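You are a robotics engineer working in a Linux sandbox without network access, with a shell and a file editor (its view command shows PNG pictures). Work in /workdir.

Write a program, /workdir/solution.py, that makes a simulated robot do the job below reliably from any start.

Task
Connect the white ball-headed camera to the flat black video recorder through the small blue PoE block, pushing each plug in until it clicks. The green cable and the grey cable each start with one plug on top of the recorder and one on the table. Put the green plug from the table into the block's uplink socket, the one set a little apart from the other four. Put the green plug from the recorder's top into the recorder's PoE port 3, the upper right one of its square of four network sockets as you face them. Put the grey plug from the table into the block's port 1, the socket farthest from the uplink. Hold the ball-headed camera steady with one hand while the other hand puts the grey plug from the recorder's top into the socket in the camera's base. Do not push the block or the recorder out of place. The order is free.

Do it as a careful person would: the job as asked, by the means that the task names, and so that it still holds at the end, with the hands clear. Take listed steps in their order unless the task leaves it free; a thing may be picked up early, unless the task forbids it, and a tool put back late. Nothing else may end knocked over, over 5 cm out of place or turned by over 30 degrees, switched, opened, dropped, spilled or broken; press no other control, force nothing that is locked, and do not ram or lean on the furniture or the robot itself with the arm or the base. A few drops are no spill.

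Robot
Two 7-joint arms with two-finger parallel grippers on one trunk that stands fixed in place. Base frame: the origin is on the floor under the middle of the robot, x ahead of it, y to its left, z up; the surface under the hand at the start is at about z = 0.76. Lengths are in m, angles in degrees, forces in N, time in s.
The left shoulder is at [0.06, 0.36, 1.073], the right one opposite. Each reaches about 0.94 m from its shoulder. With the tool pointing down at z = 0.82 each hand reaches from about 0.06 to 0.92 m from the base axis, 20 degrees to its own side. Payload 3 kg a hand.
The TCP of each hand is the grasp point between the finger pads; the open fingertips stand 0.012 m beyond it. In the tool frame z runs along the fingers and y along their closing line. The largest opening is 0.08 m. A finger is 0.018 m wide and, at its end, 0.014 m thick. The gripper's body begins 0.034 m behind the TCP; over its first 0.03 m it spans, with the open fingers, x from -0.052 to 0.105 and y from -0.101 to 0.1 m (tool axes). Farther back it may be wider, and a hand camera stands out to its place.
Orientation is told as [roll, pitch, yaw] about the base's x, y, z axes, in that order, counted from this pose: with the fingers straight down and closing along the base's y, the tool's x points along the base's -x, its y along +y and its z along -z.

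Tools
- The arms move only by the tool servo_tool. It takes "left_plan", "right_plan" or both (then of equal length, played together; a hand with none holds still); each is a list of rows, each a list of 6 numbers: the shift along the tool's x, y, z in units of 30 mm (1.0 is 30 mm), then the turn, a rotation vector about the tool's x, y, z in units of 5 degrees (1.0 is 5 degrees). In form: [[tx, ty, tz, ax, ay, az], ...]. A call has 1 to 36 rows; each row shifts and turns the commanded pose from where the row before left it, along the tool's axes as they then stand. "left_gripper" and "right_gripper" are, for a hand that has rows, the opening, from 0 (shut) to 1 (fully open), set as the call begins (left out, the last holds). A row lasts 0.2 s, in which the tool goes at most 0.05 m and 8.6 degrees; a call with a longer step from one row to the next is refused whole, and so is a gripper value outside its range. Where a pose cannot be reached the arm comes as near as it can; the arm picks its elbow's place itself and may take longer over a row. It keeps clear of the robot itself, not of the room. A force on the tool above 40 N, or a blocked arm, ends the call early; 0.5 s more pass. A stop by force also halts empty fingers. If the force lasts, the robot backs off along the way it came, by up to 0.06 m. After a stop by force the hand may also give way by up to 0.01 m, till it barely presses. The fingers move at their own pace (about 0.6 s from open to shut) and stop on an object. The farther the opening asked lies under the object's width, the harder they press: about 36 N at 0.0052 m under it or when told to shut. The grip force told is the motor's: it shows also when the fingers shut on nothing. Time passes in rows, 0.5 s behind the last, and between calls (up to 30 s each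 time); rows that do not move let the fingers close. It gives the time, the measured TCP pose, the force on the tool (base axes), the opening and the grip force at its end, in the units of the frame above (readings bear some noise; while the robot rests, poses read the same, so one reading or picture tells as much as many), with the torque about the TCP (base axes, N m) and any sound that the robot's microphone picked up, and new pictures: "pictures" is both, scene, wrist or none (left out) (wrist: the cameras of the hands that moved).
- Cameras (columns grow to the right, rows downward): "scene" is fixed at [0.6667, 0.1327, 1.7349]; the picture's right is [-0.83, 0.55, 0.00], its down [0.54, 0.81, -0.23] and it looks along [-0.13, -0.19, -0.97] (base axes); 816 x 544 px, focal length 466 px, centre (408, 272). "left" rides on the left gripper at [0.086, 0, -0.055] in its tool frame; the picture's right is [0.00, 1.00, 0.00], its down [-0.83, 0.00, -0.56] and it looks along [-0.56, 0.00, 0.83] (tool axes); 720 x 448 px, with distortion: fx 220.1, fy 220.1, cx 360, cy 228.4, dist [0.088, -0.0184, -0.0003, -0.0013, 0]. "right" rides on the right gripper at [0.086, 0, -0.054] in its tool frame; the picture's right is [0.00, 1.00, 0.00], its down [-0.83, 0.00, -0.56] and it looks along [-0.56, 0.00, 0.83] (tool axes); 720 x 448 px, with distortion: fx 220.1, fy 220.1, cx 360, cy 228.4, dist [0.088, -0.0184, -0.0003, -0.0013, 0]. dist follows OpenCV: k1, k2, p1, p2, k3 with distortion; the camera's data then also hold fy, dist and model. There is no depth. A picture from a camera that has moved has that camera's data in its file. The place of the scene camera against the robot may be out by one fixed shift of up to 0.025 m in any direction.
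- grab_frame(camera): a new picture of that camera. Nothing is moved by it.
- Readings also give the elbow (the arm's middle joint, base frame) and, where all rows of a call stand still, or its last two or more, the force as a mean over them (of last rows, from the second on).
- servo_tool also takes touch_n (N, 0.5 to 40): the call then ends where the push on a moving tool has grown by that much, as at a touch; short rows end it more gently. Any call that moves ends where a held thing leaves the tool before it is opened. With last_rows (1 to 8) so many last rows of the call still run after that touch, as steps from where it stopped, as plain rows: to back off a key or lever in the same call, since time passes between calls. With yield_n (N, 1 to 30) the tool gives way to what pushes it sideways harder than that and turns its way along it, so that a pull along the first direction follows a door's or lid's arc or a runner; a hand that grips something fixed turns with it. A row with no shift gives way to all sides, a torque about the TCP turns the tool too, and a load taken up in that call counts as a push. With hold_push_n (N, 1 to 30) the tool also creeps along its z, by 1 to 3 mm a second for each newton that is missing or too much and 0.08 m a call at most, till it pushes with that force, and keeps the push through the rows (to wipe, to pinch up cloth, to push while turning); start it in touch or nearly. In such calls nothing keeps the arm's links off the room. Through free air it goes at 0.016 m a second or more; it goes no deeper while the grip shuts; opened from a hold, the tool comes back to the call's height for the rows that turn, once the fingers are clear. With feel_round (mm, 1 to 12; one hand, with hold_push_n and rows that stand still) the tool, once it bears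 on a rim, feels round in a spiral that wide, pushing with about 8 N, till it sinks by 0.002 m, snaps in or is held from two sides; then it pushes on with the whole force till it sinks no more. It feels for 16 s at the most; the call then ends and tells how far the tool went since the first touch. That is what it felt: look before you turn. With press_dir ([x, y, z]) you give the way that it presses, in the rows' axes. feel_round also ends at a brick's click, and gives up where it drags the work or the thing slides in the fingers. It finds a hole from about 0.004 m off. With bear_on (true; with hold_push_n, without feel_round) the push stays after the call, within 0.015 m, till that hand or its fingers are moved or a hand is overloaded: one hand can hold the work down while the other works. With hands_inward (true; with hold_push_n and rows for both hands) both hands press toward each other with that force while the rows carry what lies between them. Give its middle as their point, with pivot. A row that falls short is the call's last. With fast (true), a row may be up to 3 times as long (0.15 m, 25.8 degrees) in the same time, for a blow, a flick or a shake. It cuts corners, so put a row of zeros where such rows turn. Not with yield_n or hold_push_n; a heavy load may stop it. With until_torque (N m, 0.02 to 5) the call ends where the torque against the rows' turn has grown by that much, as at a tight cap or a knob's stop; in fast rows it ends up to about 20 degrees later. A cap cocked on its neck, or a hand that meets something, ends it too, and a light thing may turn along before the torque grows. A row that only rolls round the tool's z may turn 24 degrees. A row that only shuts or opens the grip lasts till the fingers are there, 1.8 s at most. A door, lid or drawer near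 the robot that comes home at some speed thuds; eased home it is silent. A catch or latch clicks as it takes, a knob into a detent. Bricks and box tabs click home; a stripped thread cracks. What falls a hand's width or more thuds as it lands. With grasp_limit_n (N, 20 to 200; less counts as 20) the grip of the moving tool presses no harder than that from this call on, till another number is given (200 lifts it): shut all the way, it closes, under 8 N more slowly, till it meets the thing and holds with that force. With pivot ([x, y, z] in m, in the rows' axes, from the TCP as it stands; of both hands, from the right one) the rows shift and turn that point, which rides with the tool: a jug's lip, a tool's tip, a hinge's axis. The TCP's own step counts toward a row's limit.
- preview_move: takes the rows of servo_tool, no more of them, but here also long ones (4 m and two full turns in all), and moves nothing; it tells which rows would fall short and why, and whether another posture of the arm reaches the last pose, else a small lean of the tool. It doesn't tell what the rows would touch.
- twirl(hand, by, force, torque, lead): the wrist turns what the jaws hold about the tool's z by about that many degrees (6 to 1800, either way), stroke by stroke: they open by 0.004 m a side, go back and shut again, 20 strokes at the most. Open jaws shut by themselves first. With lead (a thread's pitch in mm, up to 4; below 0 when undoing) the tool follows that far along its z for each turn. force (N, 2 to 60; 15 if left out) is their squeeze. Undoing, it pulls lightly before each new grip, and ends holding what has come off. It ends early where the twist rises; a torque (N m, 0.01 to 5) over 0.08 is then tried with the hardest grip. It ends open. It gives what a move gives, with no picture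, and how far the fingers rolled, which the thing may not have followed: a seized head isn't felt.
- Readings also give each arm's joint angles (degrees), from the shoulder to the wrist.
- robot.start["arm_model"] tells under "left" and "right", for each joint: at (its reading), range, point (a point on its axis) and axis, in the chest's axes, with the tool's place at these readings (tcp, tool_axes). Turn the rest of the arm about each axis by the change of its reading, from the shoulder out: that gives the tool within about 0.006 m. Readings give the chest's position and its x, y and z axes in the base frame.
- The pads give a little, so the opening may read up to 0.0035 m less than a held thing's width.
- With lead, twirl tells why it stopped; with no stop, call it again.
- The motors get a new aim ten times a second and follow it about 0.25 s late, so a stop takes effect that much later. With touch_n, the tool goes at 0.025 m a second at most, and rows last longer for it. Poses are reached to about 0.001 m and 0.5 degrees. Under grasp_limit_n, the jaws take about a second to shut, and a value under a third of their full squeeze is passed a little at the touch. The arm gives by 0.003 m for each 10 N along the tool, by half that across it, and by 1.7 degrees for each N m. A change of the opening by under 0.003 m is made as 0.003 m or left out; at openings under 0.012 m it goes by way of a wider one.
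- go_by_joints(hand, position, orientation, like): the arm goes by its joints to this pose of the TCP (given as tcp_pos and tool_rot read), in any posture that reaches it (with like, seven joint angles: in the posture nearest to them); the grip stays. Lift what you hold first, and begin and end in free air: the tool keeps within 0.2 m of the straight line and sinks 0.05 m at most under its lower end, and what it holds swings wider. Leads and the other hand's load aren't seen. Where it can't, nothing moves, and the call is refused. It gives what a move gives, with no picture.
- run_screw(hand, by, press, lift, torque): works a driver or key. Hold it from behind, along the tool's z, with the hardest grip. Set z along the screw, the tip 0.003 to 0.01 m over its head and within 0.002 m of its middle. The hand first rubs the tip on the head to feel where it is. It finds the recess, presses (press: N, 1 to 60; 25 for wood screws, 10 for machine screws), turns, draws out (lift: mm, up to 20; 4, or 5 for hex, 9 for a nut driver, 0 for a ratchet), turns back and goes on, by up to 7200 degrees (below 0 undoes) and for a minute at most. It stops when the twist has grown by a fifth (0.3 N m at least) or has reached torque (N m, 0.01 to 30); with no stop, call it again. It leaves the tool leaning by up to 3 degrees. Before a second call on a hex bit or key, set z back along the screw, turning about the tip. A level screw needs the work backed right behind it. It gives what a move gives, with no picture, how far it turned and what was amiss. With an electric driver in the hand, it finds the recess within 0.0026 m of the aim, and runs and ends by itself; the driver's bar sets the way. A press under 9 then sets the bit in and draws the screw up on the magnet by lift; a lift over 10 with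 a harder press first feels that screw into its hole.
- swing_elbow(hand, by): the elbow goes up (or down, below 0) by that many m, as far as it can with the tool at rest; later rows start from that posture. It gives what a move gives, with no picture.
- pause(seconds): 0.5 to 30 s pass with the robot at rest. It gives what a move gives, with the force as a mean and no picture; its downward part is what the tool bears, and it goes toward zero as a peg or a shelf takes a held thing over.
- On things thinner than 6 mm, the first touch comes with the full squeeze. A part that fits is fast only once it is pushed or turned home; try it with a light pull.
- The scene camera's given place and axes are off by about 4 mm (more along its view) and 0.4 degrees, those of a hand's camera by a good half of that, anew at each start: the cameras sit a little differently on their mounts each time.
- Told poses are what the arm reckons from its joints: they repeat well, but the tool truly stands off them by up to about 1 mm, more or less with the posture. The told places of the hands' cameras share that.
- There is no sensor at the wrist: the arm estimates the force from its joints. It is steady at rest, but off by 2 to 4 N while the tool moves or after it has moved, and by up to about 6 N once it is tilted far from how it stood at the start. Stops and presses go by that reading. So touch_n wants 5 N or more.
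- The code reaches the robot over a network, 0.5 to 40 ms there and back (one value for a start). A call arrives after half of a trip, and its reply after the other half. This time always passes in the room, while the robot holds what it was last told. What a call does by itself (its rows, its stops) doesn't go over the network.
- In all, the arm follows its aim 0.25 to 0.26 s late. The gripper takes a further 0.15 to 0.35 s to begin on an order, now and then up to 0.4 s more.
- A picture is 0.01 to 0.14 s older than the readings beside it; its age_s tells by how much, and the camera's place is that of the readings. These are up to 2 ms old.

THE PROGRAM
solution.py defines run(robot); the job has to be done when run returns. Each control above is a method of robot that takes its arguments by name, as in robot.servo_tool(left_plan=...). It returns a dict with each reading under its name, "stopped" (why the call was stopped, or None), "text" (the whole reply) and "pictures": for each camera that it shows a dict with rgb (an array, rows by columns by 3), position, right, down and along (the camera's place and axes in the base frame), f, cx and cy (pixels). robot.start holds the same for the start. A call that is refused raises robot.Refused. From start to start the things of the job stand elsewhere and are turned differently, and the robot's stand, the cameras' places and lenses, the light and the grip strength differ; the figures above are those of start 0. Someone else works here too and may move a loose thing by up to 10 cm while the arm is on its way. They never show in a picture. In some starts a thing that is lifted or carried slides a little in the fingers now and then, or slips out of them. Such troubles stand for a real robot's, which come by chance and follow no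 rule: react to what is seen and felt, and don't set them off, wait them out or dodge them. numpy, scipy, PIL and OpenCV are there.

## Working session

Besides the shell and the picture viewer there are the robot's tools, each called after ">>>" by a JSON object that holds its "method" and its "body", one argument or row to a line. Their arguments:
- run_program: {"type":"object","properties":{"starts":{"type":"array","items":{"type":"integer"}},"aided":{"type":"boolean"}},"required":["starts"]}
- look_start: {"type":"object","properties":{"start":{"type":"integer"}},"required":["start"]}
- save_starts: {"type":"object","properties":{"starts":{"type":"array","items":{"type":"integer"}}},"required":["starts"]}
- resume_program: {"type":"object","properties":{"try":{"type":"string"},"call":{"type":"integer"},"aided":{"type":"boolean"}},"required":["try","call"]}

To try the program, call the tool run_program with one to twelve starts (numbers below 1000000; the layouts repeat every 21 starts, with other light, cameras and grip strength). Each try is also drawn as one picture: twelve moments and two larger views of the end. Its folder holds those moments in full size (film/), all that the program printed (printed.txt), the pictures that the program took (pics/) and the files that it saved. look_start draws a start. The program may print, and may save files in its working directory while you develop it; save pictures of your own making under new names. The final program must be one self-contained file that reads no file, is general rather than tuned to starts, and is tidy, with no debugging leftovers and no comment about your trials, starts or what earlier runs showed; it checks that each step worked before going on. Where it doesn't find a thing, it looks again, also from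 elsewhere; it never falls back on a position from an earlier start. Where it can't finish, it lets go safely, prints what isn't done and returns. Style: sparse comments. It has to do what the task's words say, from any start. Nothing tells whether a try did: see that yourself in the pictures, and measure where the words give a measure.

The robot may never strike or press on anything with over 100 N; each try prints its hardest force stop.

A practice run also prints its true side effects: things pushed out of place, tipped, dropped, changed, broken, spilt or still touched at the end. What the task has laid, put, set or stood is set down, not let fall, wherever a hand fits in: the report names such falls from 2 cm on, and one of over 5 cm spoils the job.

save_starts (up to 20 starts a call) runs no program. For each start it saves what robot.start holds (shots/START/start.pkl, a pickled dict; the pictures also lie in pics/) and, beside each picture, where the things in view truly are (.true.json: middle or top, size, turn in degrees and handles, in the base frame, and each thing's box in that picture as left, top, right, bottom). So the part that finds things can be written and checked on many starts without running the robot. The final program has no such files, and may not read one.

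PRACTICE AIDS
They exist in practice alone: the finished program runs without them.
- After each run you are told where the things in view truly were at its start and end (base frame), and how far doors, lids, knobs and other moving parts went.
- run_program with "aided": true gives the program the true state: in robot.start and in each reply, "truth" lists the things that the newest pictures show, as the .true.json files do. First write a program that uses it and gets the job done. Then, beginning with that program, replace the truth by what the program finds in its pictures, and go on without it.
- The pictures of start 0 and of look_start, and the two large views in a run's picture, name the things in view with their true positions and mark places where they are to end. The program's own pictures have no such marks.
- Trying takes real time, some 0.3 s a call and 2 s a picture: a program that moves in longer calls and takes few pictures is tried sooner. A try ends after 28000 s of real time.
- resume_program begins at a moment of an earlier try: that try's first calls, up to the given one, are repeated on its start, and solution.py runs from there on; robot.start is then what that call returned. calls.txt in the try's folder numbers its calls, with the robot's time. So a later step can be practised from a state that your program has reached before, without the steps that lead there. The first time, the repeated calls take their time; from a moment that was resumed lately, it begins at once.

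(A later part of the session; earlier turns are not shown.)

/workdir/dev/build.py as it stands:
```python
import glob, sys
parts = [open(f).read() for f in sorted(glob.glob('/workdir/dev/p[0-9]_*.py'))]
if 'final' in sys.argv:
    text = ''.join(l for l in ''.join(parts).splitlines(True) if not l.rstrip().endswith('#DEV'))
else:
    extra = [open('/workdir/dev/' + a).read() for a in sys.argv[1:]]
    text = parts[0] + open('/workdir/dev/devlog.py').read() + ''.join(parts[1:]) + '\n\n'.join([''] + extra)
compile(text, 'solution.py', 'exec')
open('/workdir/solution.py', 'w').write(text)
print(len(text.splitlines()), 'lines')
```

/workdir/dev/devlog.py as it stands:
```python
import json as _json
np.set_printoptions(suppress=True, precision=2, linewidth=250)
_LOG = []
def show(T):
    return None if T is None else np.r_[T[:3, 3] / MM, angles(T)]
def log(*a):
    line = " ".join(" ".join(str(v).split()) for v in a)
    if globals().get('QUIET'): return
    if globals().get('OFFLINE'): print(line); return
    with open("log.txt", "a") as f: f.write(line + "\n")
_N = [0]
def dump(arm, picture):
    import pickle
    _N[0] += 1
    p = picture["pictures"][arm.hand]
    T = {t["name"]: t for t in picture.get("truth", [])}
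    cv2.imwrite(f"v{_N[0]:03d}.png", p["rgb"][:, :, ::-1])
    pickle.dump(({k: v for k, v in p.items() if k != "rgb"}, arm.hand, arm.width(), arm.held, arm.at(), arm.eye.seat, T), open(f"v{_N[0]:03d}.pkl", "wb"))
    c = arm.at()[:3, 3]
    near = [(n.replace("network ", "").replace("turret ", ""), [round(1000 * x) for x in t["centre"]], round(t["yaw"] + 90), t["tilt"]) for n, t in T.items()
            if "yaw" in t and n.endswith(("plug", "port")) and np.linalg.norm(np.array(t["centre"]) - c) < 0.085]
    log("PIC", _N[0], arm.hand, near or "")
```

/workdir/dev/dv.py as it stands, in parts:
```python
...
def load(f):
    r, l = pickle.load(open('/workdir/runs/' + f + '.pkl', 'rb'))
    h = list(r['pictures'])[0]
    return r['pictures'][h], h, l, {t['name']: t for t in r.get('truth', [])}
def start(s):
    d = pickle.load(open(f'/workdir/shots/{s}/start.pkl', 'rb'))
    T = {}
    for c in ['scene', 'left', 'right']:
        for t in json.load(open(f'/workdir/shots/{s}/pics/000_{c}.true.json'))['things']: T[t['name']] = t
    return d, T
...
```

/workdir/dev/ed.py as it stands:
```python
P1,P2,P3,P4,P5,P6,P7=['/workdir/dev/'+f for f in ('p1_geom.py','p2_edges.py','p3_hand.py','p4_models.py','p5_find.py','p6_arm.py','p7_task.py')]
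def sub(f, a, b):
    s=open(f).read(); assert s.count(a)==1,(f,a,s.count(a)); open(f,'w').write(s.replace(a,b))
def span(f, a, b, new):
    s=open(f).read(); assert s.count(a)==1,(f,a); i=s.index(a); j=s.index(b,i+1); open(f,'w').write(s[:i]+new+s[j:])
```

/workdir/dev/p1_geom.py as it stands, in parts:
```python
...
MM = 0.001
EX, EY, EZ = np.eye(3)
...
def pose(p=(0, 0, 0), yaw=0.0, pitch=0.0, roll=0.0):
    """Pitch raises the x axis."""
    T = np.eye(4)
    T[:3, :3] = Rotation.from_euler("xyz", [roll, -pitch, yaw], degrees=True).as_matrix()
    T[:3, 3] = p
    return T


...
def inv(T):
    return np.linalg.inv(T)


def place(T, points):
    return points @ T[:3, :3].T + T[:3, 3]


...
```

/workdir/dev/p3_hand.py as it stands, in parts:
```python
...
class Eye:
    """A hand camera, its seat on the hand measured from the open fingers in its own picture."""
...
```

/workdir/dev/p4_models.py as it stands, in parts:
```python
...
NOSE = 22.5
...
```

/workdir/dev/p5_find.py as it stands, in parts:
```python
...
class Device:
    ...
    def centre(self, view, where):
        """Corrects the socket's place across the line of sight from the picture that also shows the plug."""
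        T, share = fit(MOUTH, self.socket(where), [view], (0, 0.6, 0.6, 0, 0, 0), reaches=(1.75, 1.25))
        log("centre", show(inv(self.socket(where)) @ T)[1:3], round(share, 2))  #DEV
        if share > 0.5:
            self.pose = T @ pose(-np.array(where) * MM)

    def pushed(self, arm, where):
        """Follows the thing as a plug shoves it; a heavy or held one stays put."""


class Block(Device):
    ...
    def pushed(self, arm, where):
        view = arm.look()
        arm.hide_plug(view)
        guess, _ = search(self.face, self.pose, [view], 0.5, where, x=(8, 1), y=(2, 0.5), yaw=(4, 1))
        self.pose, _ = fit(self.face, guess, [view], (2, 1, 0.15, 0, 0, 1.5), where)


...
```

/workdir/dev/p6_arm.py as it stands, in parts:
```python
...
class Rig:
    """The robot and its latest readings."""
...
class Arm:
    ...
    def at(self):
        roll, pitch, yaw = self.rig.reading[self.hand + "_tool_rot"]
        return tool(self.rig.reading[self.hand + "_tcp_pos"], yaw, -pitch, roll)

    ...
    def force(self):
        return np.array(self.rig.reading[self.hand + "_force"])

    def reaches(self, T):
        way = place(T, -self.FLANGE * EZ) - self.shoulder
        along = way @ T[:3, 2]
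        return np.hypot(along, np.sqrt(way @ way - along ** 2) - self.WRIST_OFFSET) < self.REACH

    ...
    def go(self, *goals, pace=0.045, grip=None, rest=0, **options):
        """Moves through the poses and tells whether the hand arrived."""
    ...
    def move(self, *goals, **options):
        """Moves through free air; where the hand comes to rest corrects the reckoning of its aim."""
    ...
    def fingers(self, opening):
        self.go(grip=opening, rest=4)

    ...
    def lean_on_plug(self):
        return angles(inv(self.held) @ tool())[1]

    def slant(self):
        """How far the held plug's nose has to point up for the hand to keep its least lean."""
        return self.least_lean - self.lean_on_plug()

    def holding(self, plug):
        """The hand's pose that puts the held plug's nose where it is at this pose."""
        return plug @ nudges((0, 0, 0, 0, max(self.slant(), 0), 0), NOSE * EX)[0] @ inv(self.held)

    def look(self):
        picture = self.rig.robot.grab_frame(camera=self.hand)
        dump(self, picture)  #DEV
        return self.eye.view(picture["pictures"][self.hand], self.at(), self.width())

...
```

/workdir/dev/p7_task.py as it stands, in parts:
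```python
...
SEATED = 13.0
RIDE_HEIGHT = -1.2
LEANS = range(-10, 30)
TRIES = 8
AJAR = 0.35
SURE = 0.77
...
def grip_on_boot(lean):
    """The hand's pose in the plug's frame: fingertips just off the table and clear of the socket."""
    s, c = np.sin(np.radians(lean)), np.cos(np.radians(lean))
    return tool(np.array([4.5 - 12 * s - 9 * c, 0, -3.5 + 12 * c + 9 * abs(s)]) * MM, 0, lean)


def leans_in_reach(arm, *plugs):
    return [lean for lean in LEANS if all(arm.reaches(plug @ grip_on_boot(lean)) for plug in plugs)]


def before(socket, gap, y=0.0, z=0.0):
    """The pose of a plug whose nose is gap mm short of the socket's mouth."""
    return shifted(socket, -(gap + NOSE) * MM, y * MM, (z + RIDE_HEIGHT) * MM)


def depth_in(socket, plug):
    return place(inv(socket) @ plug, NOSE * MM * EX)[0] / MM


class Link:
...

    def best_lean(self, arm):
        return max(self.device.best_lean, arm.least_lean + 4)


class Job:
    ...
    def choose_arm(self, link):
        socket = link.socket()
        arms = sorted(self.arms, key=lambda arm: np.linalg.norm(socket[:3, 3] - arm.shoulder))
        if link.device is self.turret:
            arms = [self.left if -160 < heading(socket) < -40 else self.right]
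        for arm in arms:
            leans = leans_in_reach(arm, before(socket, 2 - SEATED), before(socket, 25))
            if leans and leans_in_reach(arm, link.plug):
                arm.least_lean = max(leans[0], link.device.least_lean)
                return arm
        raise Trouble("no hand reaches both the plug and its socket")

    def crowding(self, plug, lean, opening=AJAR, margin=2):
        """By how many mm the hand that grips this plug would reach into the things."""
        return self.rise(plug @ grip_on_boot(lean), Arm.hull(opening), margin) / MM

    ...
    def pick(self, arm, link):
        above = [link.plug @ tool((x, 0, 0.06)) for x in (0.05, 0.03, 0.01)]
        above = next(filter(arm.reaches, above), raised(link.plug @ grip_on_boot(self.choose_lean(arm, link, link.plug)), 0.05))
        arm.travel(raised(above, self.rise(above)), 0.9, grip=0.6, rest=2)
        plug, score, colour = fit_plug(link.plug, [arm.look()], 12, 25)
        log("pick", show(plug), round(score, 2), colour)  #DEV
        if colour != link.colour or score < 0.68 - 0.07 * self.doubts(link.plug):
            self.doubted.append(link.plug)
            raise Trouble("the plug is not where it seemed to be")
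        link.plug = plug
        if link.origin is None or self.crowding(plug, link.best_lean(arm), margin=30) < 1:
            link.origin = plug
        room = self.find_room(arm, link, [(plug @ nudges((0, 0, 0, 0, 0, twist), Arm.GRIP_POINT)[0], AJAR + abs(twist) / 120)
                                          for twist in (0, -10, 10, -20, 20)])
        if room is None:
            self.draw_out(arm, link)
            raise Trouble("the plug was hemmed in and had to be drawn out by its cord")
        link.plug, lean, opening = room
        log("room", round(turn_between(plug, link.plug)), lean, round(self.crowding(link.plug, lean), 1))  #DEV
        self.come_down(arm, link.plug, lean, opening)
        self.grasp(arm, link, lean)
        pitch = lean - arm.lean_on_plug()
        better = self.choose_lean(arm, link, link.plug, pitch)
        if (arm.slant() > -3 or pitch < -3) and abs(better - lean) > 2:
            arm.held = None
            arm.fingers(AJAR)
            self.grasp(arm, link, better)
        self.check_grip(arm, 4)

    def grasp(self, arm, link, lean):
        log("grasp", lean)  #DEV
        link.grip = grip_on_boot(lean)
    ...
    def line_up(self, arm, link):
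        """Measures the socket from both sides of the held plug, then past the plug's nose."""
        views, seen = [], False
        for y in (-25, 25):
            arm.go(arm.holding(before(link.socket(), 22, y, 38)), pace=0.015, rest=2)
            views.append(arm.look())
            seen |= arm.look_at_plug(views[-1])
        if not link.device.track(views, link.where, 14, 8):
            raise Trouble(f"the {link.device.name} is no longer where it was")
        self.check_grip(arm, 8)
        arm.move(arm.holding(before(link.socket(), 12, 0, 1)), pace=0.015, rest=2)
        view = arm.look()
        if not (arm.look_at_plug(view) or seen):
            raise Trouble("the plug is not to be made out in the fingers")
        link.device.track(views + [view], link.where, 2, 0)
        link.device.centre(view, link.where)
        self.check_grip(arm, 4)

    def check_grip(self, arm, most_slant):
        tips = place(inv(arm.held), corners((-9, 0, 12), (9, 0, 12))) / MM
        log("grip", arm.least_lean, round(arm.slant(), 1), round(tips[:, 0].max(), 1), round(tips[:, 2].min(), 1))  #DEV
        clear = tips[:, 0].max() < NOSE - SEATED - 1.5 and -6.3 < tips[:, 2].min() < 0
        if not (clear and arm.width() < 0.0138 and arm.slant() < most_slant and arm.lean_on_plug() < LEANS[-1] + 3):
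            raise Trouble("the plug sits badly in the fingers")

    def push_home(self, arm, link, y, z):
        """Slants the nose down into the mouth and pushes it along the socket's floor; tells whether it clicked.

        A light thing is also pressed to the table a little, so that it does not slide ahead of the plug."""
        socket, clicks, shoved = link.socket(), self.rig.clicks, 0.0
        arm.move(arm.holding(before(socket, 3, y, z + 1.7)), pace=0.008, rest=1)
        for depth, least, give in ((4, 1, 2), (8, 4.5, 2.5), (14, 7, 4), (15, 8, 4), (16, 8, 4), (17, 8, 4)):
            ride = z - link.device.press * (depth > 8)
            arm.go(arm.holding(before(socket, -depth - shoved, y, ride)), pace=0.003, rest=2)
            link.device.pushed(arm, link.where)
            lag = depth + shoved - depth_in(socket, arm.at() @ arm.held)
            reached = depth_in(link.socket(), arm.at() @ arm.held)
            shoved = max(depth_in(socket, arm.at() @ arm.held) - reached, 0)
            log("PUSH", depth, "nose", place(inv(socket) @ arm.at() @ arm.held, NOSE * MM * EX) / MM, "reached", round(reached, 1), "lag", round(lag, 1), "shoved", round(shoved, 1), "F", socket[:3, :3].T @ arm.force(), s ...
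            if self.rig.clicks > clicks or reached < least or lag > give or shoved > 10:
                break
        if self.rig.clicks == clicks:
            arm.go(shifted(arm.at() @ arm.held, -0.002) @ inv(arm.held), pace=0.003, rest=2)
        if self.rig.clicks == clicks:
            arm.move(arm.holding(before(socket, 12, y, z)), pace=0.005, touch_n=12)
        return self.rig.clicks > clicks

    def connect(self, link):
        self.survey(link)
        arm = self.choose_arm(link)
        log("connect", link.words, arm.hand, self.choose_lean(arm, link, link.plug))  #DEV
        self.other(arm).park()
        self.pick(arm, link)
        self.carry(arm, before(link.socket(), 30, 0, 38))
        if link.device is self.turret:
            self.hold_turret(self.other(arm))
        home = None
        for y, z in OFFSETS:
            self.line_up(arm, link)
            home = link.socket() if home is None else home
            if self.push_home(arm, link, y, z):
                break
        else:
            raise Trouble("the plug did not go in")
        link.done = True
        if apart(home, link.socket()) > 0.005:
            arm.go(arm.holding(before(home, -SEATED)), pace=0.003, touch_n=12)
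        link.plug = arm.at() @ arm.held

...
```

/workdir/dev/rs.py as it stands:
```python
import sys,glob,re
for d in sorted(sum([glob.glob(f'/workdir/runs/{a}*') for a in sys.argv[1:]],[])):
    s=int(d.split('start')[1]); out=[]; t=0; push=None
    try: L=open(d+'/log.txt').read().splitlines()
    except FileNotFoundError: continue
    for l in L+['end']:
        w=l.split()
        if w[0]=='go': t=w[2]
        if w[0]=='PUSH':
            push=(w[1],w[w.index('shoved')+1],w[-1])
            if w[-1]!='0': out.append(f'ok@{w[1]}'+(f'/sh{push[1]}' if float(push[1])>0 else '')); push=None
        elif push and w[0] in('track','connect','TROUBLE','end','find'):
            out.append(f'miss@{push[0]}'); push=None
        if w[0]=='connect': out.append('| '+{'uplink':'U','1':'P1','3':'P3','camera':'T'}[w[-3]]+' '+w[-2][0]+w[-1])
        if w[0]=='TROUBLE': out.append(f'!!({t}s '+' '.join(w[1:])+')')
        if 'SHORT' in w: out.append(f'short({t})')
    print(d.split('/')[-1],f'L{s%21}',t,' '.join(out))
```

```bash
cd /workdir; python3 - <<'E'
import pickle,numpy as np
p=pickle.load(open('runs/024_start42/v023.pkl','rb'))
open('dev/x7.py','w').write(f'''
def run(robot):
    print(sorted(robot.start.keys()))
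    robot.start.update(robot.pause(seconds=0.5))
    rig = Rig(robot); arm = Arm.__new__(Arm); arm.rig, arm.hand, arm.side = rig, "left", 1
    arm.eye = Eye.__new__(Eye); arm.eye.seat = np.array({p[5].tolist()})
    arm.aim = arm.at(); arm.held = None; held = np.array({p[3].tolist()})
    g = robot.grab_frame(camera="left"); print(sorted(g.keys()), g["text"][:300])
    arm.look()
    arm.fingers(0.23); arm.look()
    arm.fingers(0); arm.look()
    for k in range(3):
        arm.go(pose((0.002, 0, 0)) @ arm.aim, pace=0.003, rest=2); arm.look()
    arm.go(pose((-0.01, 0, 0)) @ arm.aim, pace=0.003, rest=2); arm.look()
    print(open("log.txt").read())
''')
E
python3 dev/build.py x7.py
```

```text
1210 lines
```

>>> {"method": "resume_program", "body": {
  "try": "024_start42",
  "call": 60,
  "aided": true
}}

```text
start 42: the program ran to its end; ended at 107 s after 15 calls; force stops 0; side effects: grey plug b is still touched; picture: runs/025_start42/film.png
truly, at the start (base frame, m): second green network plug middle [0.72, 0.13, 0.765], turned -90.0 degrees; poe block uplink port middle [0.843, 0.159, 0.774], turned -90.0 degrees; first green network plug middle [0.691, -0.356, 0.813], turned -55.0 degrees; second grey network plug middle [0.691, 0.24, 0.765], turned -90.0 degrees; first poe block port middle [0.843, 0.249, 0.774], turned -90.0 degrees; turret camera middle [0.616, -0.022, 0.776], turned -85.0 degrees; first grey network plug middle [0.67, -0.23, 0.812], turned -90.0 degrees; turret camera network port middle [0.572, -0.026, 0.771], turned -85.0 degrees; recorder poe adapter lead middle [0.541, 0.317, 0.765]; camera adapter lead middle [0.584, 0.321, 0.771]; recorder poe power plug middle [0.5, 0.36, 0.765], turned 180.0 degrees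; grey network cable middle [0.56, -0.194, 0.772]; camera power plug middle [0.67, 0.34, 0.765], turned 180.0 degrees; first grey network plug latch middle [0.684, -0.23, 0.816], turned to -0.0 degrees (shut 0.0, open 8.0); turret camera head middle [0.623, -0.021, 0.817], turned to -0.0 degrees (shut 0.0, open 60.0); recorder poe adapter middle [0.58, 0.474, 0.809], turned -90.0 degrees
truly, at the end (base frame, m): second green network plug middle [0.83, 0.159, 0.773], turned -90.0 degrees; poe block uplink port middle [0.848, 0.159, 0.774], turned -90.0 degrees; first green network plug middle [0.691, -0.356, 0.813], turned -55.0 degrees; third poe port middle [0.625, -0.294, 0.791], turned -55.0 degrees; second grey network plug middle [0.83, 0.249, 0.773], turned -90.0 degrees; first poe block port middle [0.848, 0.249, 0.774], turned -90.0 degrees; turret camera middle [0.616, -0.022, 0.776], turned -85.0 degrees; first grey network plug middle [0.67, -0.23, 0.812], turned -90.0 degrees; turret camera network port middle [0.572, -0.026, 0.771], turned -85.0 degrees; second grey network plug latch middle [0.844, 0.249, 0.778], turned to -0.0 degrees (shut 0.0, open 8.0); standalone poe block middle [0.879, 0.202, 0.775], turned -90.0 degrees; poe block power plug middle [0.895, 0.275, 0.776], turned -180.0 degrees; second green network plug latch middle [0.844, 0.159, 0.778], turned to -0.0 degrees (shut 0.0, open 8.0); first blue network plug middle [0.825, 0.1, 0.765], turned 90.0 degrees; first blue network plug latch middle [0.811, 0.1, 0.77], turned to -0.0 degrees (shut 0.0, open 8.0); poe block adapter lead middle [0.929, 0.373, 0.768]
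truly, parts that move: first grey network plug latch turns from 0 (shut) to 8 (open) degrees: -0 at the start, -0 to -0 on the way, -0 at the end; turret camera head turns from 0 (shut) to 60 (open) degrees: -0 at the start, -0 to -0 on the way, -0 at the end; first green network plug latch turns from 0 (shut) to 8 (open) degrees: -0 at the start, -0 to -0 on the way, -0 at the end; first left outlet switch turns from -12 (shut) to 12 (open) degrees: 12 at the start, 12 to 12 on the way, 12 at the end; second left outlet switch turns from -12 (shut) to 12 (open) degrees: 12 at the start, 12 to 12 on the way, 12 at the end; second grey network plug latch turns from 0 (shut) to 8 (open) degrees: -0 at the start, -0 to -0 on the way, -0 at the end; second green network plug latch turns from 0 (shut) to 8 (open) degrees: -0 at the start, -0 to -0 on the way, -0 at the end; first blue network plug latch turns from 0 (shut) to 8 (open) degrees: -0 at the start, -0 to -0 on the way, -0 at the end
['arm_model', 'chest axes', 'chest position', 'left_elbow', 'left_force', 'left_grasp_force', 'left_joint angles', 'left_moment', 'left_tcp_pos', 'left_tool_rot', 'left_width', 'pictures', 'right_elbow', 'right_force', 'right_grasp_force', 'right_joint angles', 'right_moment', 'right_tcp_pos', 'right_tool_rot', 'right_width', 'stopped', 't', 'taken', 'text', 'truth']
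['pictures', 'stopped', 'taken', 'text', 'truth'] taken
PIC 1 left [('second grey plug', [834, 248, 770], 0, 97), ('first poe block port', [851, 248, 774], -3, 90), ('poe block power plug', [900, 272, 776], 267, 90)]
go left 98.9 [828.5 248.7 783.8 0. 9. 0. ] err [0.8 0.1 0. ] 0.0 F [-1. -0.3 -0.3] 0.0182 0.0  snap  
PIC 2 left [('second grey plug', [833, 249, 773], -3, 90), ('first poe block port', [851, 248, 774], -3, 90), ('poe block power plug', [900, 272, 776], 267, 90)]
go left 100.7 [828.5 248.7 783.8 0. 9. 0. ] err [0.6 0. 0. ] 0.3 F [-1.3 0.3 -0.5] 0.0124 38.7    
PIC 3 left [('second grey plug', [833, 248, 773], -2, 90), ('first poe block port', [851, 247, 774], -2, 90), ('poe block power plug', [899, 272, 776], 268, 90)]
go left 102.0 [830.5 248.7 783.8 0. 9. 0. ] err [ 0.7 -0.4 -0.1] 0.2 F [-2. -1.4 -1.2] 0.0124 38.7    
PIC 4 left [('second grey plug', [835, 248, 773], -2, 90), ('first poe block port', [853, 247, 774], -2, 90), ('poe block power plug', [901, 272, 776], 268, 90)]
go left 103.4 [832.52 248.7 783.82 0. 9. 0. ] err [ 0.68 0.5 -0.22] 0.3 F [-1.5 0.1 -2.7] 0.0124 38.9    
PIC 5 left [('second grey plug', [837, 249, 773], -2, 90), ('first poe block port', [855, 248, 774], -2, 90), ('poe block power plug', [903, 273, 776], 268, 90)]
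go left 104.7 [834.54 248.7 783.83 0. 9. 0. ] err [ 0.36 0.1 -0.13] 0.1 F [-1.1 1.2 -1.5] 0.0124 38.6    
PIC 6 left [('second grey plug', [839, 248, 773], -1, 90), ('first poe block port', [857, 248, 774], -1, 90), ('poe block power plug', [905, 273, 776], 269, 90)]
go left 106.9 [824.57 248.7 783.85 0. 9. 0. ] err [ 1.23 0.3 -0.05] 0.3 F [ 2.5 2. -1.7] 0.0124 39.0    
PIC 7 left [('second grey plug', [830, 249, 773], 0, 90), ('first poe block port', [848, 249, 774], 0, 90), ('poe block power plug', [895, 275, 776], -90, 90)]
```

```bash
cd /workdir; grep -E "^(connect|TROUBLE|PUSH|held|grip|grasp|PIC.*second green|track|centre)" runs/024_start12/log.txt | sed 's/, (.first blue.*//; s/second green plug/G/; s/poe block uplink port/U/' | head -120 | cut -c1-150
```

```text
connect the green plug from the table in the block's uplink left 29
PIC 3 left [('G', [820, 180, 765], 0, 91)]
grasp 29
PIC 4 left [('G', [820, 180, 765], 0, 91)]
held [-0.03 -0.05 -0.86 -0.01 2.34 0. ] nose [-0.05 -0.05 0.06] 0.63 0.77
grip 26 -0.5 5.1 -1.8
PIC 5 left [('G', [889, 183, 816], 0, 105)
held [-0.06 0.3 0.83 -0.07 16.24 0.02] nose [-0.96 0.27 7.13] 0.44 0.71
PIC 6 left [('G', [889, 233, 809], 0, 105), ('U', [943, 209, 774], 0, 90)]
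held [-0.01 -0.31 -0.73 0.04 -4.5 0. ] nose [-0.08 -0.3 -2.49] 0.47 0.86
track PoE block [934.02 208.57 772.77 0.09 0.01 0.07] 0.86 2
grip 26 11.3 6.1 0.4
TROUBLE the plug sits badly in the fingers
connect the grey plug from the table in the block's port 1 left 25
grasp 25
held [-0.01 -0. -0.51 0. -0.21 -0. ] nose [-0.01 -0. -0.59] 0.7 0.82
grip 21 -4.2 4.8 -3.1
held [-0.01 -0.04 0.01 0.01 -0.24 -0. ] nose [-0.01 -0.04 -0.08] 0.53 0.77
held [-0.01 0.07 0.07 0.02 0.82 -0. ] nose [-0.01 0.08 0.39] 0.6 0.73
track PoE block [933.44 298.95 773.02 -0.11 0.06 0.12] 0.78 2
grip 21 -3.6 4.9 -3.1
held [-0.01 -0.01 -0.18 0. 1.32 -0. ] nose [-0.02 -0.01 0.34] 0.68 0.75
track PoE block [933.52 299. 773.32 -0.06 0.01 0.13] 0.83 3
centre [-0. -0.24] 0.5
grip 21 -2.3 5.0 -2.7
PUSH 4 nose [ 4.14 -0. -0.94] reached 3.8 lag -0.1 shoved 0.3 F [-1.7 0.8 -0.7] 0
PUSH 8 nose [ 8.44 0.1 -0.74] reached 7.4 lag -0.1 shoved 1.0 F [-2.1 0.8 -0.6] 0
PUSH 14 nose [14.02 -0.34 -0.69] reached 12.4 lag 1.0 shoved 1.6 F [-5.9 0.5 3.3] 1
connect the green plug from the recorder in its port 3 right 14
grasp 14
held [-0.07 -0.02 0.92 0.01 4.63 -0. ] nose [-0.15 -0.02 2.73] 0.72 1.0
grip 4 -5.2 4.3 -3.2
held [-0. -0.02 -0.08 0.01 0.23 -0. ] nose [-0. -0.02 0.01] 0.74 1.0
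held [-0. -0.01 -0. 0.01 0.02 -0. ] nose [-0. -0. 0.01] 0.75 1.0
track recorder [ 718.31 -249.61 792.42 35.07 0.02 0.04] 0.94 2
grip 4 -4.9 4.3 -3.0
held [-0. -0.04 0.03 -0. 0.12 -0. ] nose [-0. -0.04 0.07] 0.78 0.93
track recorder [ 717.95 -249.9 792.8 35.16 0.06 0.09] 0.94 3
centre [-0.03 0.07] 1.0
grip 4 -4.8 4.3 -3.0
PUSH 4 nose [ 4.25 0.53 -1.84] reached 4.2 lag -0.2 shoved 0.0 F [-0.95 -0.31 0.2 ] 0
PUSH 8 nose [ 7.71 -0.14 -1.89] reached 7.7 lag 0.3 shoved 0.0 F [-0.59 -1.18 -2.2 ] 0
PUSH 14 nose [14.08 0.08 -1.95] reached 14.1 lag -0.1 shoved 0.0 F [-0.74 0.51 -4. ] 0
PUSH 15 nose [15.24 0.08 -2.4 ] reached 15.2 lag -0.2 shoved 0.0 F [-1.3 1.27 -5.1 ] 1
connect the grey plug from the recorder in the camera right 20
grasp 20
held [-0. 0.26 1.79 0.07 -0.57 -0. ] nose [-0. 0.29 1.56] 0.68 1.0
grip 15 -5.6 4.2 -4.5
TROUBLE the plug slipped out of the fingers
connect the green plug from the table in the block's uplink left 29
PIC 30 left [('G', [823, 181, 766], 1, 96)]
grasp 29
PIC 31 left [('G', [823, 182, 766], 1, 96)]
held [ 0.1 0.03 -0.79 0.01 6.19 -0. ] nose [-0.03 0.04 1.64] 0.68 0.75
grip 26 3.4 4.9 -1.3
PIC 32 left [('G', [888, 182, 814], 0, 93)
held [-0. -0.01 -0.01 -0.01 -0. 0. ] nose [-0. -0.01 -0.01] 0.47 0.69
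PIC 33 left [('G', [889, 233, 814], 0, 97)]
held [ 0.06 -0.02 -0.2 -0.01 3.44 0. ] nose [ 0.02 -0.02 1.15] 0.47 0.73
track PoE block [935.57 208.35 772.71 -0.57 0.01 0.04] 0.81 2
grip 26 6.8 5.2 -0.4
PIC 34 left [('G', [901, 209, 771], -1, 97), ('U', [944, 208, 774], 0, 90)
held [-0.01 -0. 0.13 -0. 0.79 0. ] nose [-0.01 -0. 0.44] 0.68 0.93
track PoE block [934.73 208.32 773.14 -0.84 0.04 -0.08] 0.83 3
centre [-0. -0.17] 0.5
grip 26 7.6 5.3 -0.4
TROUBLE the plug sits badly in the fingers
connect the grey plug from the recorder in the camera right 29
TROUBLE the plug was hemmed in and had to be drawn out by its cord
connect the green plug from the table in the block's uplink left 27
PIC 41 left [('G', [822, 186, 766], 7, 96)]
grasp 27
PIC 42 left [('G', [822, 185, 766], 7, 96)]
held [ 0.11 -0.02 -0.85 -0. 5.84 0. ] nose [-0.01 -0.02 1.44] 0.7 0.93
grip 23 1.8 4.9 -1.6
PIC 43 left [('G', [880, 182, 815], 0, 92)]
held [-0.01 -0.03 0.02 -0.01 -0.02 0. ] nose [-0.01 -0.03 0.01] 0.54 0.71
PIC 44 left [('G', [880, 232, 815], 0, 92)]
held [-0.01 -0.09 0.1 -0.02 1.19 0. ] nose [-0.01 -0.09 0.56] 0.55 0.73
track PoE block [935.52 207.92 773.11 -0.29 0.01 -0.17] 0.77 2
grip 23 3.0 5.0 -1.5
PIC 45 left [('G', [900, 208, 773], 0, 92), ('U', [944, 208, 774], 0, 90)
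held [ 0.01 0.04 -0.12 0.01 -1.06 0. ] nose [ 0. 0.04 -0.53] 0.67 0.93
track PoE block [935.01 208.28 773.29 -0.54 0. -0.2 ] 0.75 3
centre [ 0.11 -0.32] 1.0
grip 23 1.9 4.9 -1.6
PIC 46 left [('G', [916, 208, 772], -1, 92), ('U', [944, 208, 774], 0, 90)
PUSH 4 nose [ 3.64 0.01 -0.88] reached 3.1 lag 0.4 shoved 0.6 F [-1.1 -0.01 1.2 ] 0
PIC 47 left [('G', [920, 208, 772], -1, 92), ('U', [945, 208, 774], 0, 90)
PUSH 8 nose [ 8.24 -0.39 -0.98] reached 8.7 lag 0.3 shoved 0 F [-1.5 -0.02 1.6 ] 0
PIC 48 left [('G', [922, 209, 772], -1, 92), ('U', [945, 208, 774], 0, 90)
PUSH 14 nose [10.53 0.48 -0.88] reached 10.7 lag 3.5 shoved 0 F [-1.79 -0.92 1. ] 0
PIC 49 left [('G', [922, 209, 772], -1, 92), ('U', [944, 208, 774], 0, 90)
PUSH 15 nose [10.53 0.58 -0.88] reached 11.2 lag 4.5 shoved 0 F [-1.49 -1.42 0.6 ] 0
PIC 50 left [('G', [885, 184, 811], -1, 92)
held [-0.02 -0.15 0.06 -0.04 1.36 0. ] nose [-0.02 -0.16 0.6 ] 0.53 0.8
PIC 51 left [('G', [887, 234, 810], -1, 92), ('U', [944, 208, 774], 0, 90)]
held [-0. 0.13 -0.11 0.04 -1.74 -0. ] nose [-0.01 0.15 -0.79] 0.49 0.67
track PoE block [936.33 208.46 772.62 -0.1 -0. 0. ] 0.81 2
grip 23 3.3 5.0 -1.4
PIC 52 left [('G', [898, 209, 773], 0, 92), ('U', [944, 208, 774], 0, 90)
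held [ 0.01 0.12 -0.07 0.02 -1.38 0. ] nose [ 0. 0.12 -0.61] 0.66 0.86
track PoE block [935.09 208.44 773.24 -0.56 -0.01 -0.04] 0.79 3
centre [ 0.21 -0.07] 1.0
grip 23 1.9 4.9 -1.6
PIC 53 left [('G', [916, 209, 772], -1, 92), ('U', [946, 208, 774], 1, 90)
PUSH 4 nose [ 4.03 0.05 -1.06] reached 2.1 lag -0.0 shoved 1.9 F [-2.19 -1.52 0.4 ] 0
PIC 54 left [('G', [922, 209, 773], -1, 92), ('U', [952, 208, 774], 3, 90)
PUSH 8 nose [ 9.93 -0.15 -0.75] reached 1.9 lag -0.0 shoved 8.1 F [-0.79 -0.61 -0. ] 0
PIC 55 left [('G', [899, 180, 810], 2, 92), ('U', [952, 208, 774], 3, 90)
held [-0.01 0.01 -0.02 0.01 0.06 -0. ] nose [-0.01 0.01 0. ] 0.55 0.93
PIC 56 left [('G', [897, 230, 810], 3, 92), ('U', [952, 208, 774], 3, 90)]
held [-0.01 -0. -0.06 0.01 -0.5 -0. ] nose [-0.01 0. -0.25] 0.55 0.8
track PoE block [943.61 207.63 772.9 2.99 0. -0.02] 0.82 2
grip 23 1.5 4.9 -1.6
PIC 57 left [('G', [909, 206, 773], 3, 92), ('U', [952, 208, 774], 3, 90)
held [-0.01 -0.02 0.09 -0. 0.44 0. ] nose [-0.01 -0.02 0.26] 0.67 1.0
track PoE block [943.12 207.55 773.21 2.85 -0.02 -0.05] 0.8 3
centre [-0. -0.16] 0.5
grip 23 1.9 4.9 -1.6
```

```bash
cd /workdir; python3 - <<'E'
exec(open('/workdir/dev/ed.py').read())
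sub(P7,"""LEANS = range(-10, 30)
""","""LEANS = range(-10, 30)
MOST_SLANT = 7.5
""")
sub(P7,'''def leans_in_reach(arm, *plugs):
    return [lean for lean in LEANS if all(arm.reaches(plug @ grip_on_boot(lean)) for plug in plugs)]
''','''def leans_in_reach(arm, *plugs, leans=LEANS):
    return [lean for lean in leans if all(arm.reaches(plug @ grip_on_boot(lean)) for plug in plugs)]
''')
sub(P7,'''    def best_lean(self, arm):
''','''    def depth(self, arm):
        return depth_in(self.socket(), arm.at() @ arm.held)

    def least_lean(self, arm):
        """The least lean at which this hand can push the plug home, if there is one."""
        ends = before(self.socket(), 2 - SEATED), before(self.socket(), 25)
        return min(leans_in_reach(arm, *ends, leans=range(self.device.least_lean, 34)), default=None)

    def best_lean(self, arm):
''')
span(P7,'''            leans = leans_in_reach(arm, before(socket, 2 - SEATED), before(socket, 25))''','''                return arm
        raise''','''            if link.least_lean(arm) is not None and leans_in_reach(arm, link.plug):
                arm.least_lean = link.least_lean(arm)
''')
sub(P7,'''            self.grasp(arm, link, better)
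        self.check_grip(arm, 4)
''','''            self.grasp(arm, link, better)
        self.check_grip(arm)
        if self.crowding(plug, link.best_lean(arm), margin=30) < 1:
            link.origin = plug
''')
sub(P7,'''        if link.origin is None or self.crowding(plug, link.best_lean(arm), margin=30) < 1:
            link.origin = plug
        room =''','''        if link.origin is None:
            link.origin = plug
        room =''')
sub(P7,'''        self.check_grip(arm, 8)
''','''        arm.least_lean = link.least_lean(arm) or arm.least_lean
        self.check_grip(arm)
''')
sub(P7,'''        link.device.centre(view, link.where)
        self.check_grip(arm, 4)

    def check_grip(self, arm, most_slant):''','''        link.device.centre(view, link.where)
        self.check_grip(arm)

    def check_grip(self, arm):''')
sub(P7,"arm.slant() < most_slant","arm.slant() < MOST_SLANT")
span(P7,"    def push_home(self, arm, link, y, z):","    def connect(self, link):",'''    def press(self, arm, link, y, z, steps):
        """Pushes the plug on to each depth, as long as it gets at least so far in; tells whether it clicked.

        A light thing is also pressed to the table a little, so that it does not slide ahead of the plug."""
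        socket, clicks, shoved = link.socket(), self.rig.clicks, 0.0
        for depth, least in steps:
            aim = depth + shoved * (depth > 8)
            arm.go(arm.holding(before(socket, -aim, y, z - link.device.press * (depth > 8))), pace=0.003, rest=2)
            link.device.pushed(arm, link.where)
            gone = depth_in(socket, arm.at() @ arm.held)
            shoved = max(gone - link.depth(arm), 0)
            log("PUSH", depth, "nose", place(inv(socket) @ arm.at() @ arm.held, NOSE * MM * EX) / MM, "reached", round(link.depth(arm), 1), "lag", round(aim - gone, 1), "shoved", round(shoved, 1), "F", socket[:3, :3].T @ arm.force(), self.rig.clicks - clicks)  #DEV
            if self.rig.clicks > clicks or link.depth(arm) < least or aim - gone > min(1.5 + depth / 8, 4) or shoved > 8:
                break
        return self.rig.clicks > clicks

    def ease(self, arm, link):
        """Loosens the grip for a moment, so that a wedged plug squares up in the socket; tells whether it clicked."""
        clicks, depth = self.rig.clicks, link.depth(arm)
        arm.fingers(0.23)
        arm.fingers(0)
        arm.held = inv(arm.at()) @ before(link.socket(), -depth)
        log("EASE", round(depth, 1), self.rig.clicks - clicks)  #DEV
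        return self.rig.clicks > clicks

    def holds_fast(self, arm, link):
        """Tries the plug with a light pull."""
        arm.go(arm.holding(before(link.socket(), 7 - SEATED)), pace=0.003, touch_n=10)
        link.device.pushed(arm, link.where)
        log("PULL", round(link.depth(arm), 1))  #DEV
        return link.depth(arm) > SEATED - 2.5

    def push_home(self, arm, link, y, z):
        """Slants the nose down into the mouth and pushes it along the socket's floor; tells whether it latched."""
        arm.move(arm.holding(before(link.socket(), 3, y, z + 1.7)), pace=0.008, rest=1)
        if self.press(arm, link, y, z, ((4, 1), (8, 4.5), (14, 7), (15, 8), (16, 8))):
            return True
        if link.depth(arm) > 8:
            if self.ease(arm, link) or self.press(arm, link, 0, 0, ((14, 8), (16, 8), (17, 8))) or self.holds_fast(arm, link):
                return True
        arm.move(arm.holding(before(link.socket(), 12, y, z)), pace=0.005, touch_n=12)
        return False

''')
E
cat > dev/x5.py <<'E'
# experiment: every plug goes in slanted by ~7.4 degrees
_line_up = Job.line_up
def line_up(self, arm, link):
    _line_up(self, arm, link)
    if arm.lean_on_plug() < 24:
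        arm.least_lean = arm.lean_on_plug() + 7.4
    log("slant", arm.slant())
Job.line_up = line_up
E
python3 - <<'E'
s=open('/workdir/dev/rs.py').read()
s=s.replace("        if w[0]=='connect'","        if w[0] in('EASE','PULL'): out.append(w[0].lower()+':'+'/'.join(w[1:]))\n        if w[0]=='connect'")
open('/workdir/dev/rs.py','w').write(s)
E
python3 dev/build.py x5.py
```

```text
1235 lines
```

>>> {"method": "run_program", "body": {
  "starts": [16,12,7,11],
  "aided": true
}}

```text
start 16: the program ran to its end; ended at 345 s after 182 calls; force stops 0; side effects: none; picture: runs/026_start16/film.png
truly, at the start (base frame, m): second green network plug middle [0.72, 0.18, 0.765], turned -90.0 degrees; poe block uplink port middle [0.843, 0.209, 0.774], turned -90.0 degrees; first green network plug middle [0.692, -0.306, 0.813], turned -55.0 degrees; third poe port middle [0.625, -0.244, 0.791], turned -55.0 degrees; second grey network plug middle [0.69, 0.29, 0.765], turned -90.0 degrees; first poe block port middle [0.843, 0.299, 0.774], turned -90.0 degrees; turret camera middle [0.61, 0.02, 0.776], turned -90.0 degrees; first grey network plug middle [0.67, -0.18, 0.812], turned -90.0 degrees; turret camera network port middle [0.566, 0.02, 0.771], turned -90.0 degrees; first grey network plug latch middle [0.683, -0.18, 0.816], turned to -0.0 degrees (shut 0.0, open 8.0); first green network plug latch middle [0.702, -0.298, 0.818], turned to -0.0 degrees (shut 0.0, open 8.0); second grey network plug latch middle [0.704, 0.29, 0.77], turned to -0.0 degrees (shut 0.0, open 8.0); second green network plug latch middle [0.733, 0.18, 0.77], turned to -0.0 degrees (shut 0.0, open 8.0); turret camera head middle [0.617, 0.02, 0.817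], turned to -0.0 degrees (shut 0.0, open 60.0); camera adapter lead middle [0.59, 0.373, 0.771]; green network cable middle [0.759, -0.128, 0.79]
truly, at the end (base frame, m): second green network plug middle [0.826, 0.209, 0.773], turned -90.0 degrees; first green network plug middle [0.611, -0.254, 0.79], turned -55.0 degrees; third poe port middle [0.625, -0.244, 0.791], turned -55.0 degrees; second grey network plug middle [0.826, 0.299, 0.773], turned -90.0 degrees; first poe block port middle [0.844, 0.299, 0.774], turned -90.0 degrees; turret camera middle [0.611, 0.019, 0.776], turned -90.0 degrees; first grey network plug middle [0.549, 0.019, 0.77], turned -90.0 degrees; turret camera network port middle [0.567, 0.019, 0.771], turned -90.0 degrees; recorder poe power plug middle [0.5, 0.41, 0.765], turned 180.0 degrees; first left outlet switch middle [0.536, 0.54, 0.801], turned to 12.0 degrees (shut -12.0, open 12.0); recorder poe adapter middle [0.58, 0.524, 0.809], turned -90.0 degrees; recorder poe adapter lead middle [0.541, 0.367, 0.765]; camera adapter lead middle [0.59, 0.373, 0.771]; camera power plug middle [0.67, 0.39, 0.765], turned 180.0 degrees; second left outlet switch middle [0.676, 0.54, 0.801], turned to 12.0 degrees (shut -12.0, open 12.0); camera adapter middle [0.72, 0.528, 0.805], turned -90.0 degrees
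truly, parts that move: first grey network plug latch turns from 0 (shut) to 8 (open) degrees: -0 at the start, -0 to 2.1 on the way, -0 at the end; first green network plug latch turns from 0 (shut) to 8 (open) degrees: -0 at the start, -0 to 0.7 on the way, -0 at the end; second grey network plug latch turns from 0 (shut) to 8 (open) degrees: -0 at the start, -0 to -0 on the way, -0 at the end; second green network plug latch turns from 0 (shut) to 8 (open) degrees: -0 at the start, -0 to -0 on the way, -0 at the end; turret camera head turns from 0 (shut) to 60 (open) degrees: -0 at the start, -0.3 to -0 on the way, -0.3 at the end; first blue network plug latch turns from 0 (shut) to 8 (open) degrees: -0 at the start, -0 to -0 on the way, -0 at the end; second blue network plug latch turns from 0 (shut) to 8 (open) degrees: -0 at the start, -0 to -0 on the way, -0 at the end; first left outlet switch turns from -12 (shut) to 12 (open) degrees: 12 at the start, 12 to 12 on the way, 12 at the end
Trouble with the grey plug from the recorder in the camera: the plug sits badly in the fingers.

start 12: the program ran to its end; ended at 262 s after 143 calls; force stops 0; side effects: none; picture: runs/026_start12/film.png
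truly, at the start (base frame, m): second green network plug middle [0.82, 0.18, 0.765], turned -90.0 degrees; poe block uplink port middle [0.943, 0.209, 0.774], turned -90.0 degrees; first green network plug middle [0.792, -0.306, 0.813], turned -55.0 degrees; third poe port middle [0.725, -0.244, 0.791], turned -55.0 degrees; second grey network plug middle [0.79, 0.29, 0.765], turned -90.0 degrees; first poe block port middle [0.943, 0.299, 0.774], turned -90.0 degrees; turret camera middle [0.71, 0.02, 0.776], turned -90.0 degrees; first grey network plug middle [0.77, -0.18, 0.812], turned -90.0 degrees; turret camera network port middle [0.666, 0.02, 0.771], turned -90.0 degrees; recorder poe adapter lead middle [0.641, 0.367, 0.765]; recorder poe power plug middle [0.6, 0.41, 0.765], turned 180.0 degrees; camera adapter lead middle [0.69, 0.373, 0.771]; turret camera head middle [0.717, 0.02, 0.817], turned to -0.0 degrees (shut 0.0, open 60.0); second grey network plug latch middle [0.804, 0.29, 0.77], turned to -0.0 degrees (shut 0.0, open 8.0); recorder poe adapter middle [0.68, 0.524, 0.809], turned -90.0 degrees; first left outlet switch middle [0.636, 0.54, 0.801], turned to 12.0 degrees (shut -12.0, open 12.0)
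truly, at the end (base frame, m): second green network plug middle [0.928, 0.208, 0.773], turned -90.0 degrees; first green network plug middle [0.711, -0.254, 0.79], turned -55.0 degrees; third poe port middle [0.725, -0.244, 0.791], turned -55.0 degrees; second grey network plug middle [0.928, 0.298, 0.773], turned -90.0 degrees; turret camera middle [0.709, 0.02, 0.776], turned -90.0 degrees; first grey network plug middle [0.647, 0.02, 0.77], turned -90.0 degrees; turret camera network port middle [0.665, 0.02, 0.771], turned -90.0 degrees; recorder poe power plug middle [0.6, 0.41, 0.765], turned 180.0 degrees; first left outlet switch middle [0.636, 0.54, 0.801], turned to 12.0 degrees (shut -12.0, open 12.0); recorder poe adapter lead middle [0.641, 0.367, 0.765]; recorder poe adapter middle [0.68, 0.524, 0.809], turned -90.0 degrees; camera adapter lead middle [0.69, 0.373, 0.771]; camera power plug middle [0.77, 0.39, 0.765], turned 180.0 degrees; camera lead splitter middle [0.455, -0.76, 0.765], turned -90.0 degrees; camera network lead middle [0.42, -0.78, 0.771]; camera power lead middle [0.448, -0.781, 0.766]
truly, parts that move: turret camera head turns from 0 (shut) to 60 (open) degrees: -0 at the start, -0 to 0.4 on the way, 0.2 at the end; second grey network plug latch turns from 0 (shut) to 8 (open) degrees: -0 at the start, -0 to -0 on the way, -0 at the end; first left outlet switch turns from -12 (shut) to 12 (open) degrees: 12 at the start, 12 to 12 on the way, 12 at the end; second green network plug latch turns from 0 (shut) to 8 (open) degrees: -0 at the start, -0 to 0.5 on the way, -0 at the end; first grey network plug latch turns from 0 (shut) to 8 (open) degrees: -0 at the start, -0 to 0.7 on the way, -0 at the end; first green network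 plug latch turns from 0 (shut) to 8 (open) degrees: -0 at the start, -0 to 1 on the way, -0 at the end; first blue network plug latch turns from 0 (shut) to 8 (open) degrees: -0 at the start, -0 to -0 on the way, -0 at the end; second blue network plug latch turns from 0 (shut) to 8 (open) degrees: -0 at the start, -0 to -0 on the way, -0 at the end

start 7: the program ran to its end; ended at 260 s after 143 calls; force stops 0; side effects: none; picture: runs/026_start7/film.png
truly, at the start (base frame, m): second green network plug middle [0.77, 0.28, 0.765], turned -90.0 degrees; poe block uplink port middle [0.893, 0.309, 0.774], turned -90.0 degrees; first green network plug middle [0.742, -0.206, 0.813], turned -55.0 degrees; second grey network plug middle [0.74, 0.39, 0.765], turned -90.0 degrees; first poe block port middle [0.893, 0.399, 0.774], turned -90.0 degrees; turret camera middle [0.66, 0.12, 0.776], turned -90.0 degrees; first grey network plug middle [0.72, -0.08, 0.812], turned -90.0 degrees; turret camera network port middle [0.616, 0.12, 0.771], turned -90.0 degrees; first grey network plug latch middle [0.734, -0.08, 0.816], turned to -0.0 degrees (shut 0.0, open 8.0); turret camera head middle [0.667, 0.12, 0.817], turned to -0.0 degrees (shut 0.0, open 60.0); first green network plug latch middle [0.752, -0.198, 0.818], turned to -0.0 degrees (shut 0.0, open 8.0); camera adapter lead middle [0.64, 0.473, 0.771]; recorder poe adapter lead middle [0.591, 0.468, 0.765]; second grey network plug latch middle [0.754, 0.39, 0.77], turned to -0.0 degrees (shut 0.0, open 8.0); second green network plug latch middle [0.783, 0.28, 0.77], turned to -0.0 degrees (shut 0.0, open 8.0); recorder poe power plug middle [0.55, 0.51, 0.765], turned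 180.0 degrees
truly, at the end (base frame, m): second green network plug middle [0.876, 0.309, 0.773], turned -90.0 degrees; first green network plug middle [0.661, -0.154, 0.79], turned -55.0 degrees; third poe port middle [0.675, -0.144, 0.791], turned -55.0 degrees; second grey network plug middle [0.876, 0.399, 0.773], turned -90.0 degrees; turret camera middle [0.66, 0.12, 0.776], turned -90.0 degrees; first grey network plug middle [0.598, 0.12, 0.77], turned -90.0 degrees; turret camera network port middle [0.616, 0.12, 0.771], turned -90.0 degrees; recorder poe power plug middle [0.55, 0.51, 0.765], turned 180.0 degrees; recorder poe adapter lead middle [0.591, 0.468, 0.765]; camera adapter lead middle [0.64, 0.473, 0.771]; first left outlet switch middle [0.586, 0.64, 0.801], turned to 12.0 degrees (shut -12.0, open 12.0); recorder poe adapter middle [0.63, 0.624, 0.809], turned -90.0 degrees; camera lead splitter middle [0.405, -0.66, 0.765], turned -90.0 degrees; camera power lead middle [0.398, -0.681, 0.766]; camera network lead middle [0.37, -0.68, 0.771]; camera power plug middle [0.72, 0.49, 0.765], turned 180.0 degrees
truly, parts that move: first grey network plug latch turns from 0 (shut) to 8 (open) degrees: -0 at the start, -0 to 1.3 on the way, -0 at the end; turret camera head turns from 0 (shut) to 60 (open) degrees: -0 at the start, -0.2 to 0.1 on the way, -0.2 at the end; first green network plug latch turns from 0 (shut) to 8 (open) degrees: -0 at the start, -0 to 0.8 on the way, -0 at the end; second grey network plug latch turns from 0 (shut) to 8 (open) degrees: -0 at the start, -0 to -0 on the way, -0 at the end; second green network plug latch turns from 0 (shut) to 8 (open) degrees: -0 at the start, -0 to -0 on the way, -0 at the end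; second blue network plug latch turns from 0 (shut) to 8 (open) degrees: -0 at the start, -0 to -0 on the way, -0 at the end; first blue network plug latch turns from 0 (shut) to 8 (open) degrees: -0 at the start, -0 to -0 on the way, -0 at the end; first left outlet switch turns from -12 (shut) to 12 (open) degrees: 12 at the start, 12 to 12 on the way, 12 at the end

start 11: the program ran to its end; ended at 374 s after 191 calls; force stops 0; side effects: none; picture: runs/026_start11/film.png
truly, at the start (base frame, m): second green network plug middle [0.77, 0.18, 0.765], turned -90.0 degrees; poe block uplink port middle [0.893, 0.209, 0.774], turned -90.0 degrees; first green network plug middle [0.742, -0.306, 0.813], turned -55.0 degrees; second grey network plug middle [0.74, 0.29, 0.765], turned -90.0 degrees; first poe block port middle [0.893, 0.299, 0.774], turned -90.0 degrees; turret camera middle [0.66, 0.02, 0.776], turned -90.0 degrees; first grey network plug middle [0.72, -0.18, 0.812], turned -90.0 degrees; turret camera network port middle [0.616, 0.02, 0.771], turned -90.0 degrees; first grey network plug latch middle [0.733, -0.18, 0.816], turned to -0.0 degrees (shut 0.0, open 8.0); first green network plug latch middle [0.752, -0.298, 0.818], turned to -0.0 degrees (shut 0.0, open 8.0); green network cable middle [0.809, -0.128, 0.79]; video recorder middle [0.854, -0.276, 0.783], turned -55.0 degrees; turret camera head middle [0.667, 0.02, 0.817], turned to -0.0 degrees (shut 0.0, open 60.0); recorder poe adapter lead middle [0.591, 0.367, 0.765]; camera adapter lead middle [0.64, 0.373, 0.771]; recorder poe power plug middle [0.55, 0.41, 0.765], turned 180.0 degrees
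truly, at the end (base frame, m): second green network plug middle [0.878, 0.208, 0.773], turned -90.0 degrees; first green network plug middle [0.66, -0.254, 0.79], turned -55.0 degrees; third poe port middle [0.675, -0.244, 0.791], turned -55.0 degrees; second grey network plug middle [0.878, 0.298, 0.773], turned -90.0 degrees; turret camera middle [0.66, 0.02, 0.776], turned -90.0 degrees; first grey network plug middle [0.598, 0.02, 0.77], turned -90.0 degrees; turret camera network port middle [0.616, 0.02, 0.771], turned -90.0 degrees; recorder poe power plug middle [0.55, 0.41, 0.765], turned 180.0 degrees; first left outlet switch middle [0.586, 0.54, 0.801], turned to 12.0 degrees (shut -12.0, open 12.0); recorder poe adapter middle [0.63, 0.524, 0.809], turned -90.0 degrees; recorder poe adapter lead middle [0.591, 0.367, 0.765]; camera adapter lead middle [0.64, 0.373, 0.771]; camera power plug middle [0.72, 0.39, 0.765], turned 180.0 degrees; second left outlet switch middle [0.726, 0.54, 0.801], turned to 12.0 degrees (shut -12.0, open 12.0); camera adapter middle [0.77, 0.528, 0.805], turned -90.0 degrees; alarm input terminal block middle [0.793, -0.443, 0.791], turned -55.0 degrees
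truly, parts that move: first grey network plug latch turns from 0 (shut) to 8 (open) degrees: -0 at the start, -0 to 1 on the way, -0 at the end; first green network plug latch turns from 0 (shut) to 8 (open) degrees: -0 at the start, -0 to 0.7 on the way, -0 at the end; turret camera head turns from 0 (shut) to 60 (open) degrees: -0 at the start, -0 to 0.1 on the way, 0.1 at the end; second grey network plug latch turns from 0 (shut) to 8 (open) degrees: -0 at the start, -0 to 0.7 on the way, -0 at the end; second green network plug latch turns from 0 (shut) to 8 (open) degrees: -0 at the start, -0 to 0.5 on the way, -0 at the end; first blue network plug latch turns from 0 (shut) to 8 (open) degrees: -0 at the start, -0 to -0 on the way, -0 at the end; second blue network plug latch turns from 0 (shut) to 8 (open) degrees: -0 at the start, -0 to -0 on the way, -0 at the end; first left outlet switch turns from -12 (shut) to 12 (open) degrees: 12 at the start, 12 to 12 on the way, 12 at the end
Trouble with the grey plug from the recorder in the camera: the fingers did not close on the cord.
Trouble with the grey plug from the recorder in the camera: the fingers did not close on the cord.
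Trouble with the grey plug from the recorder in the camera: the fingers did not close on the cord.
```

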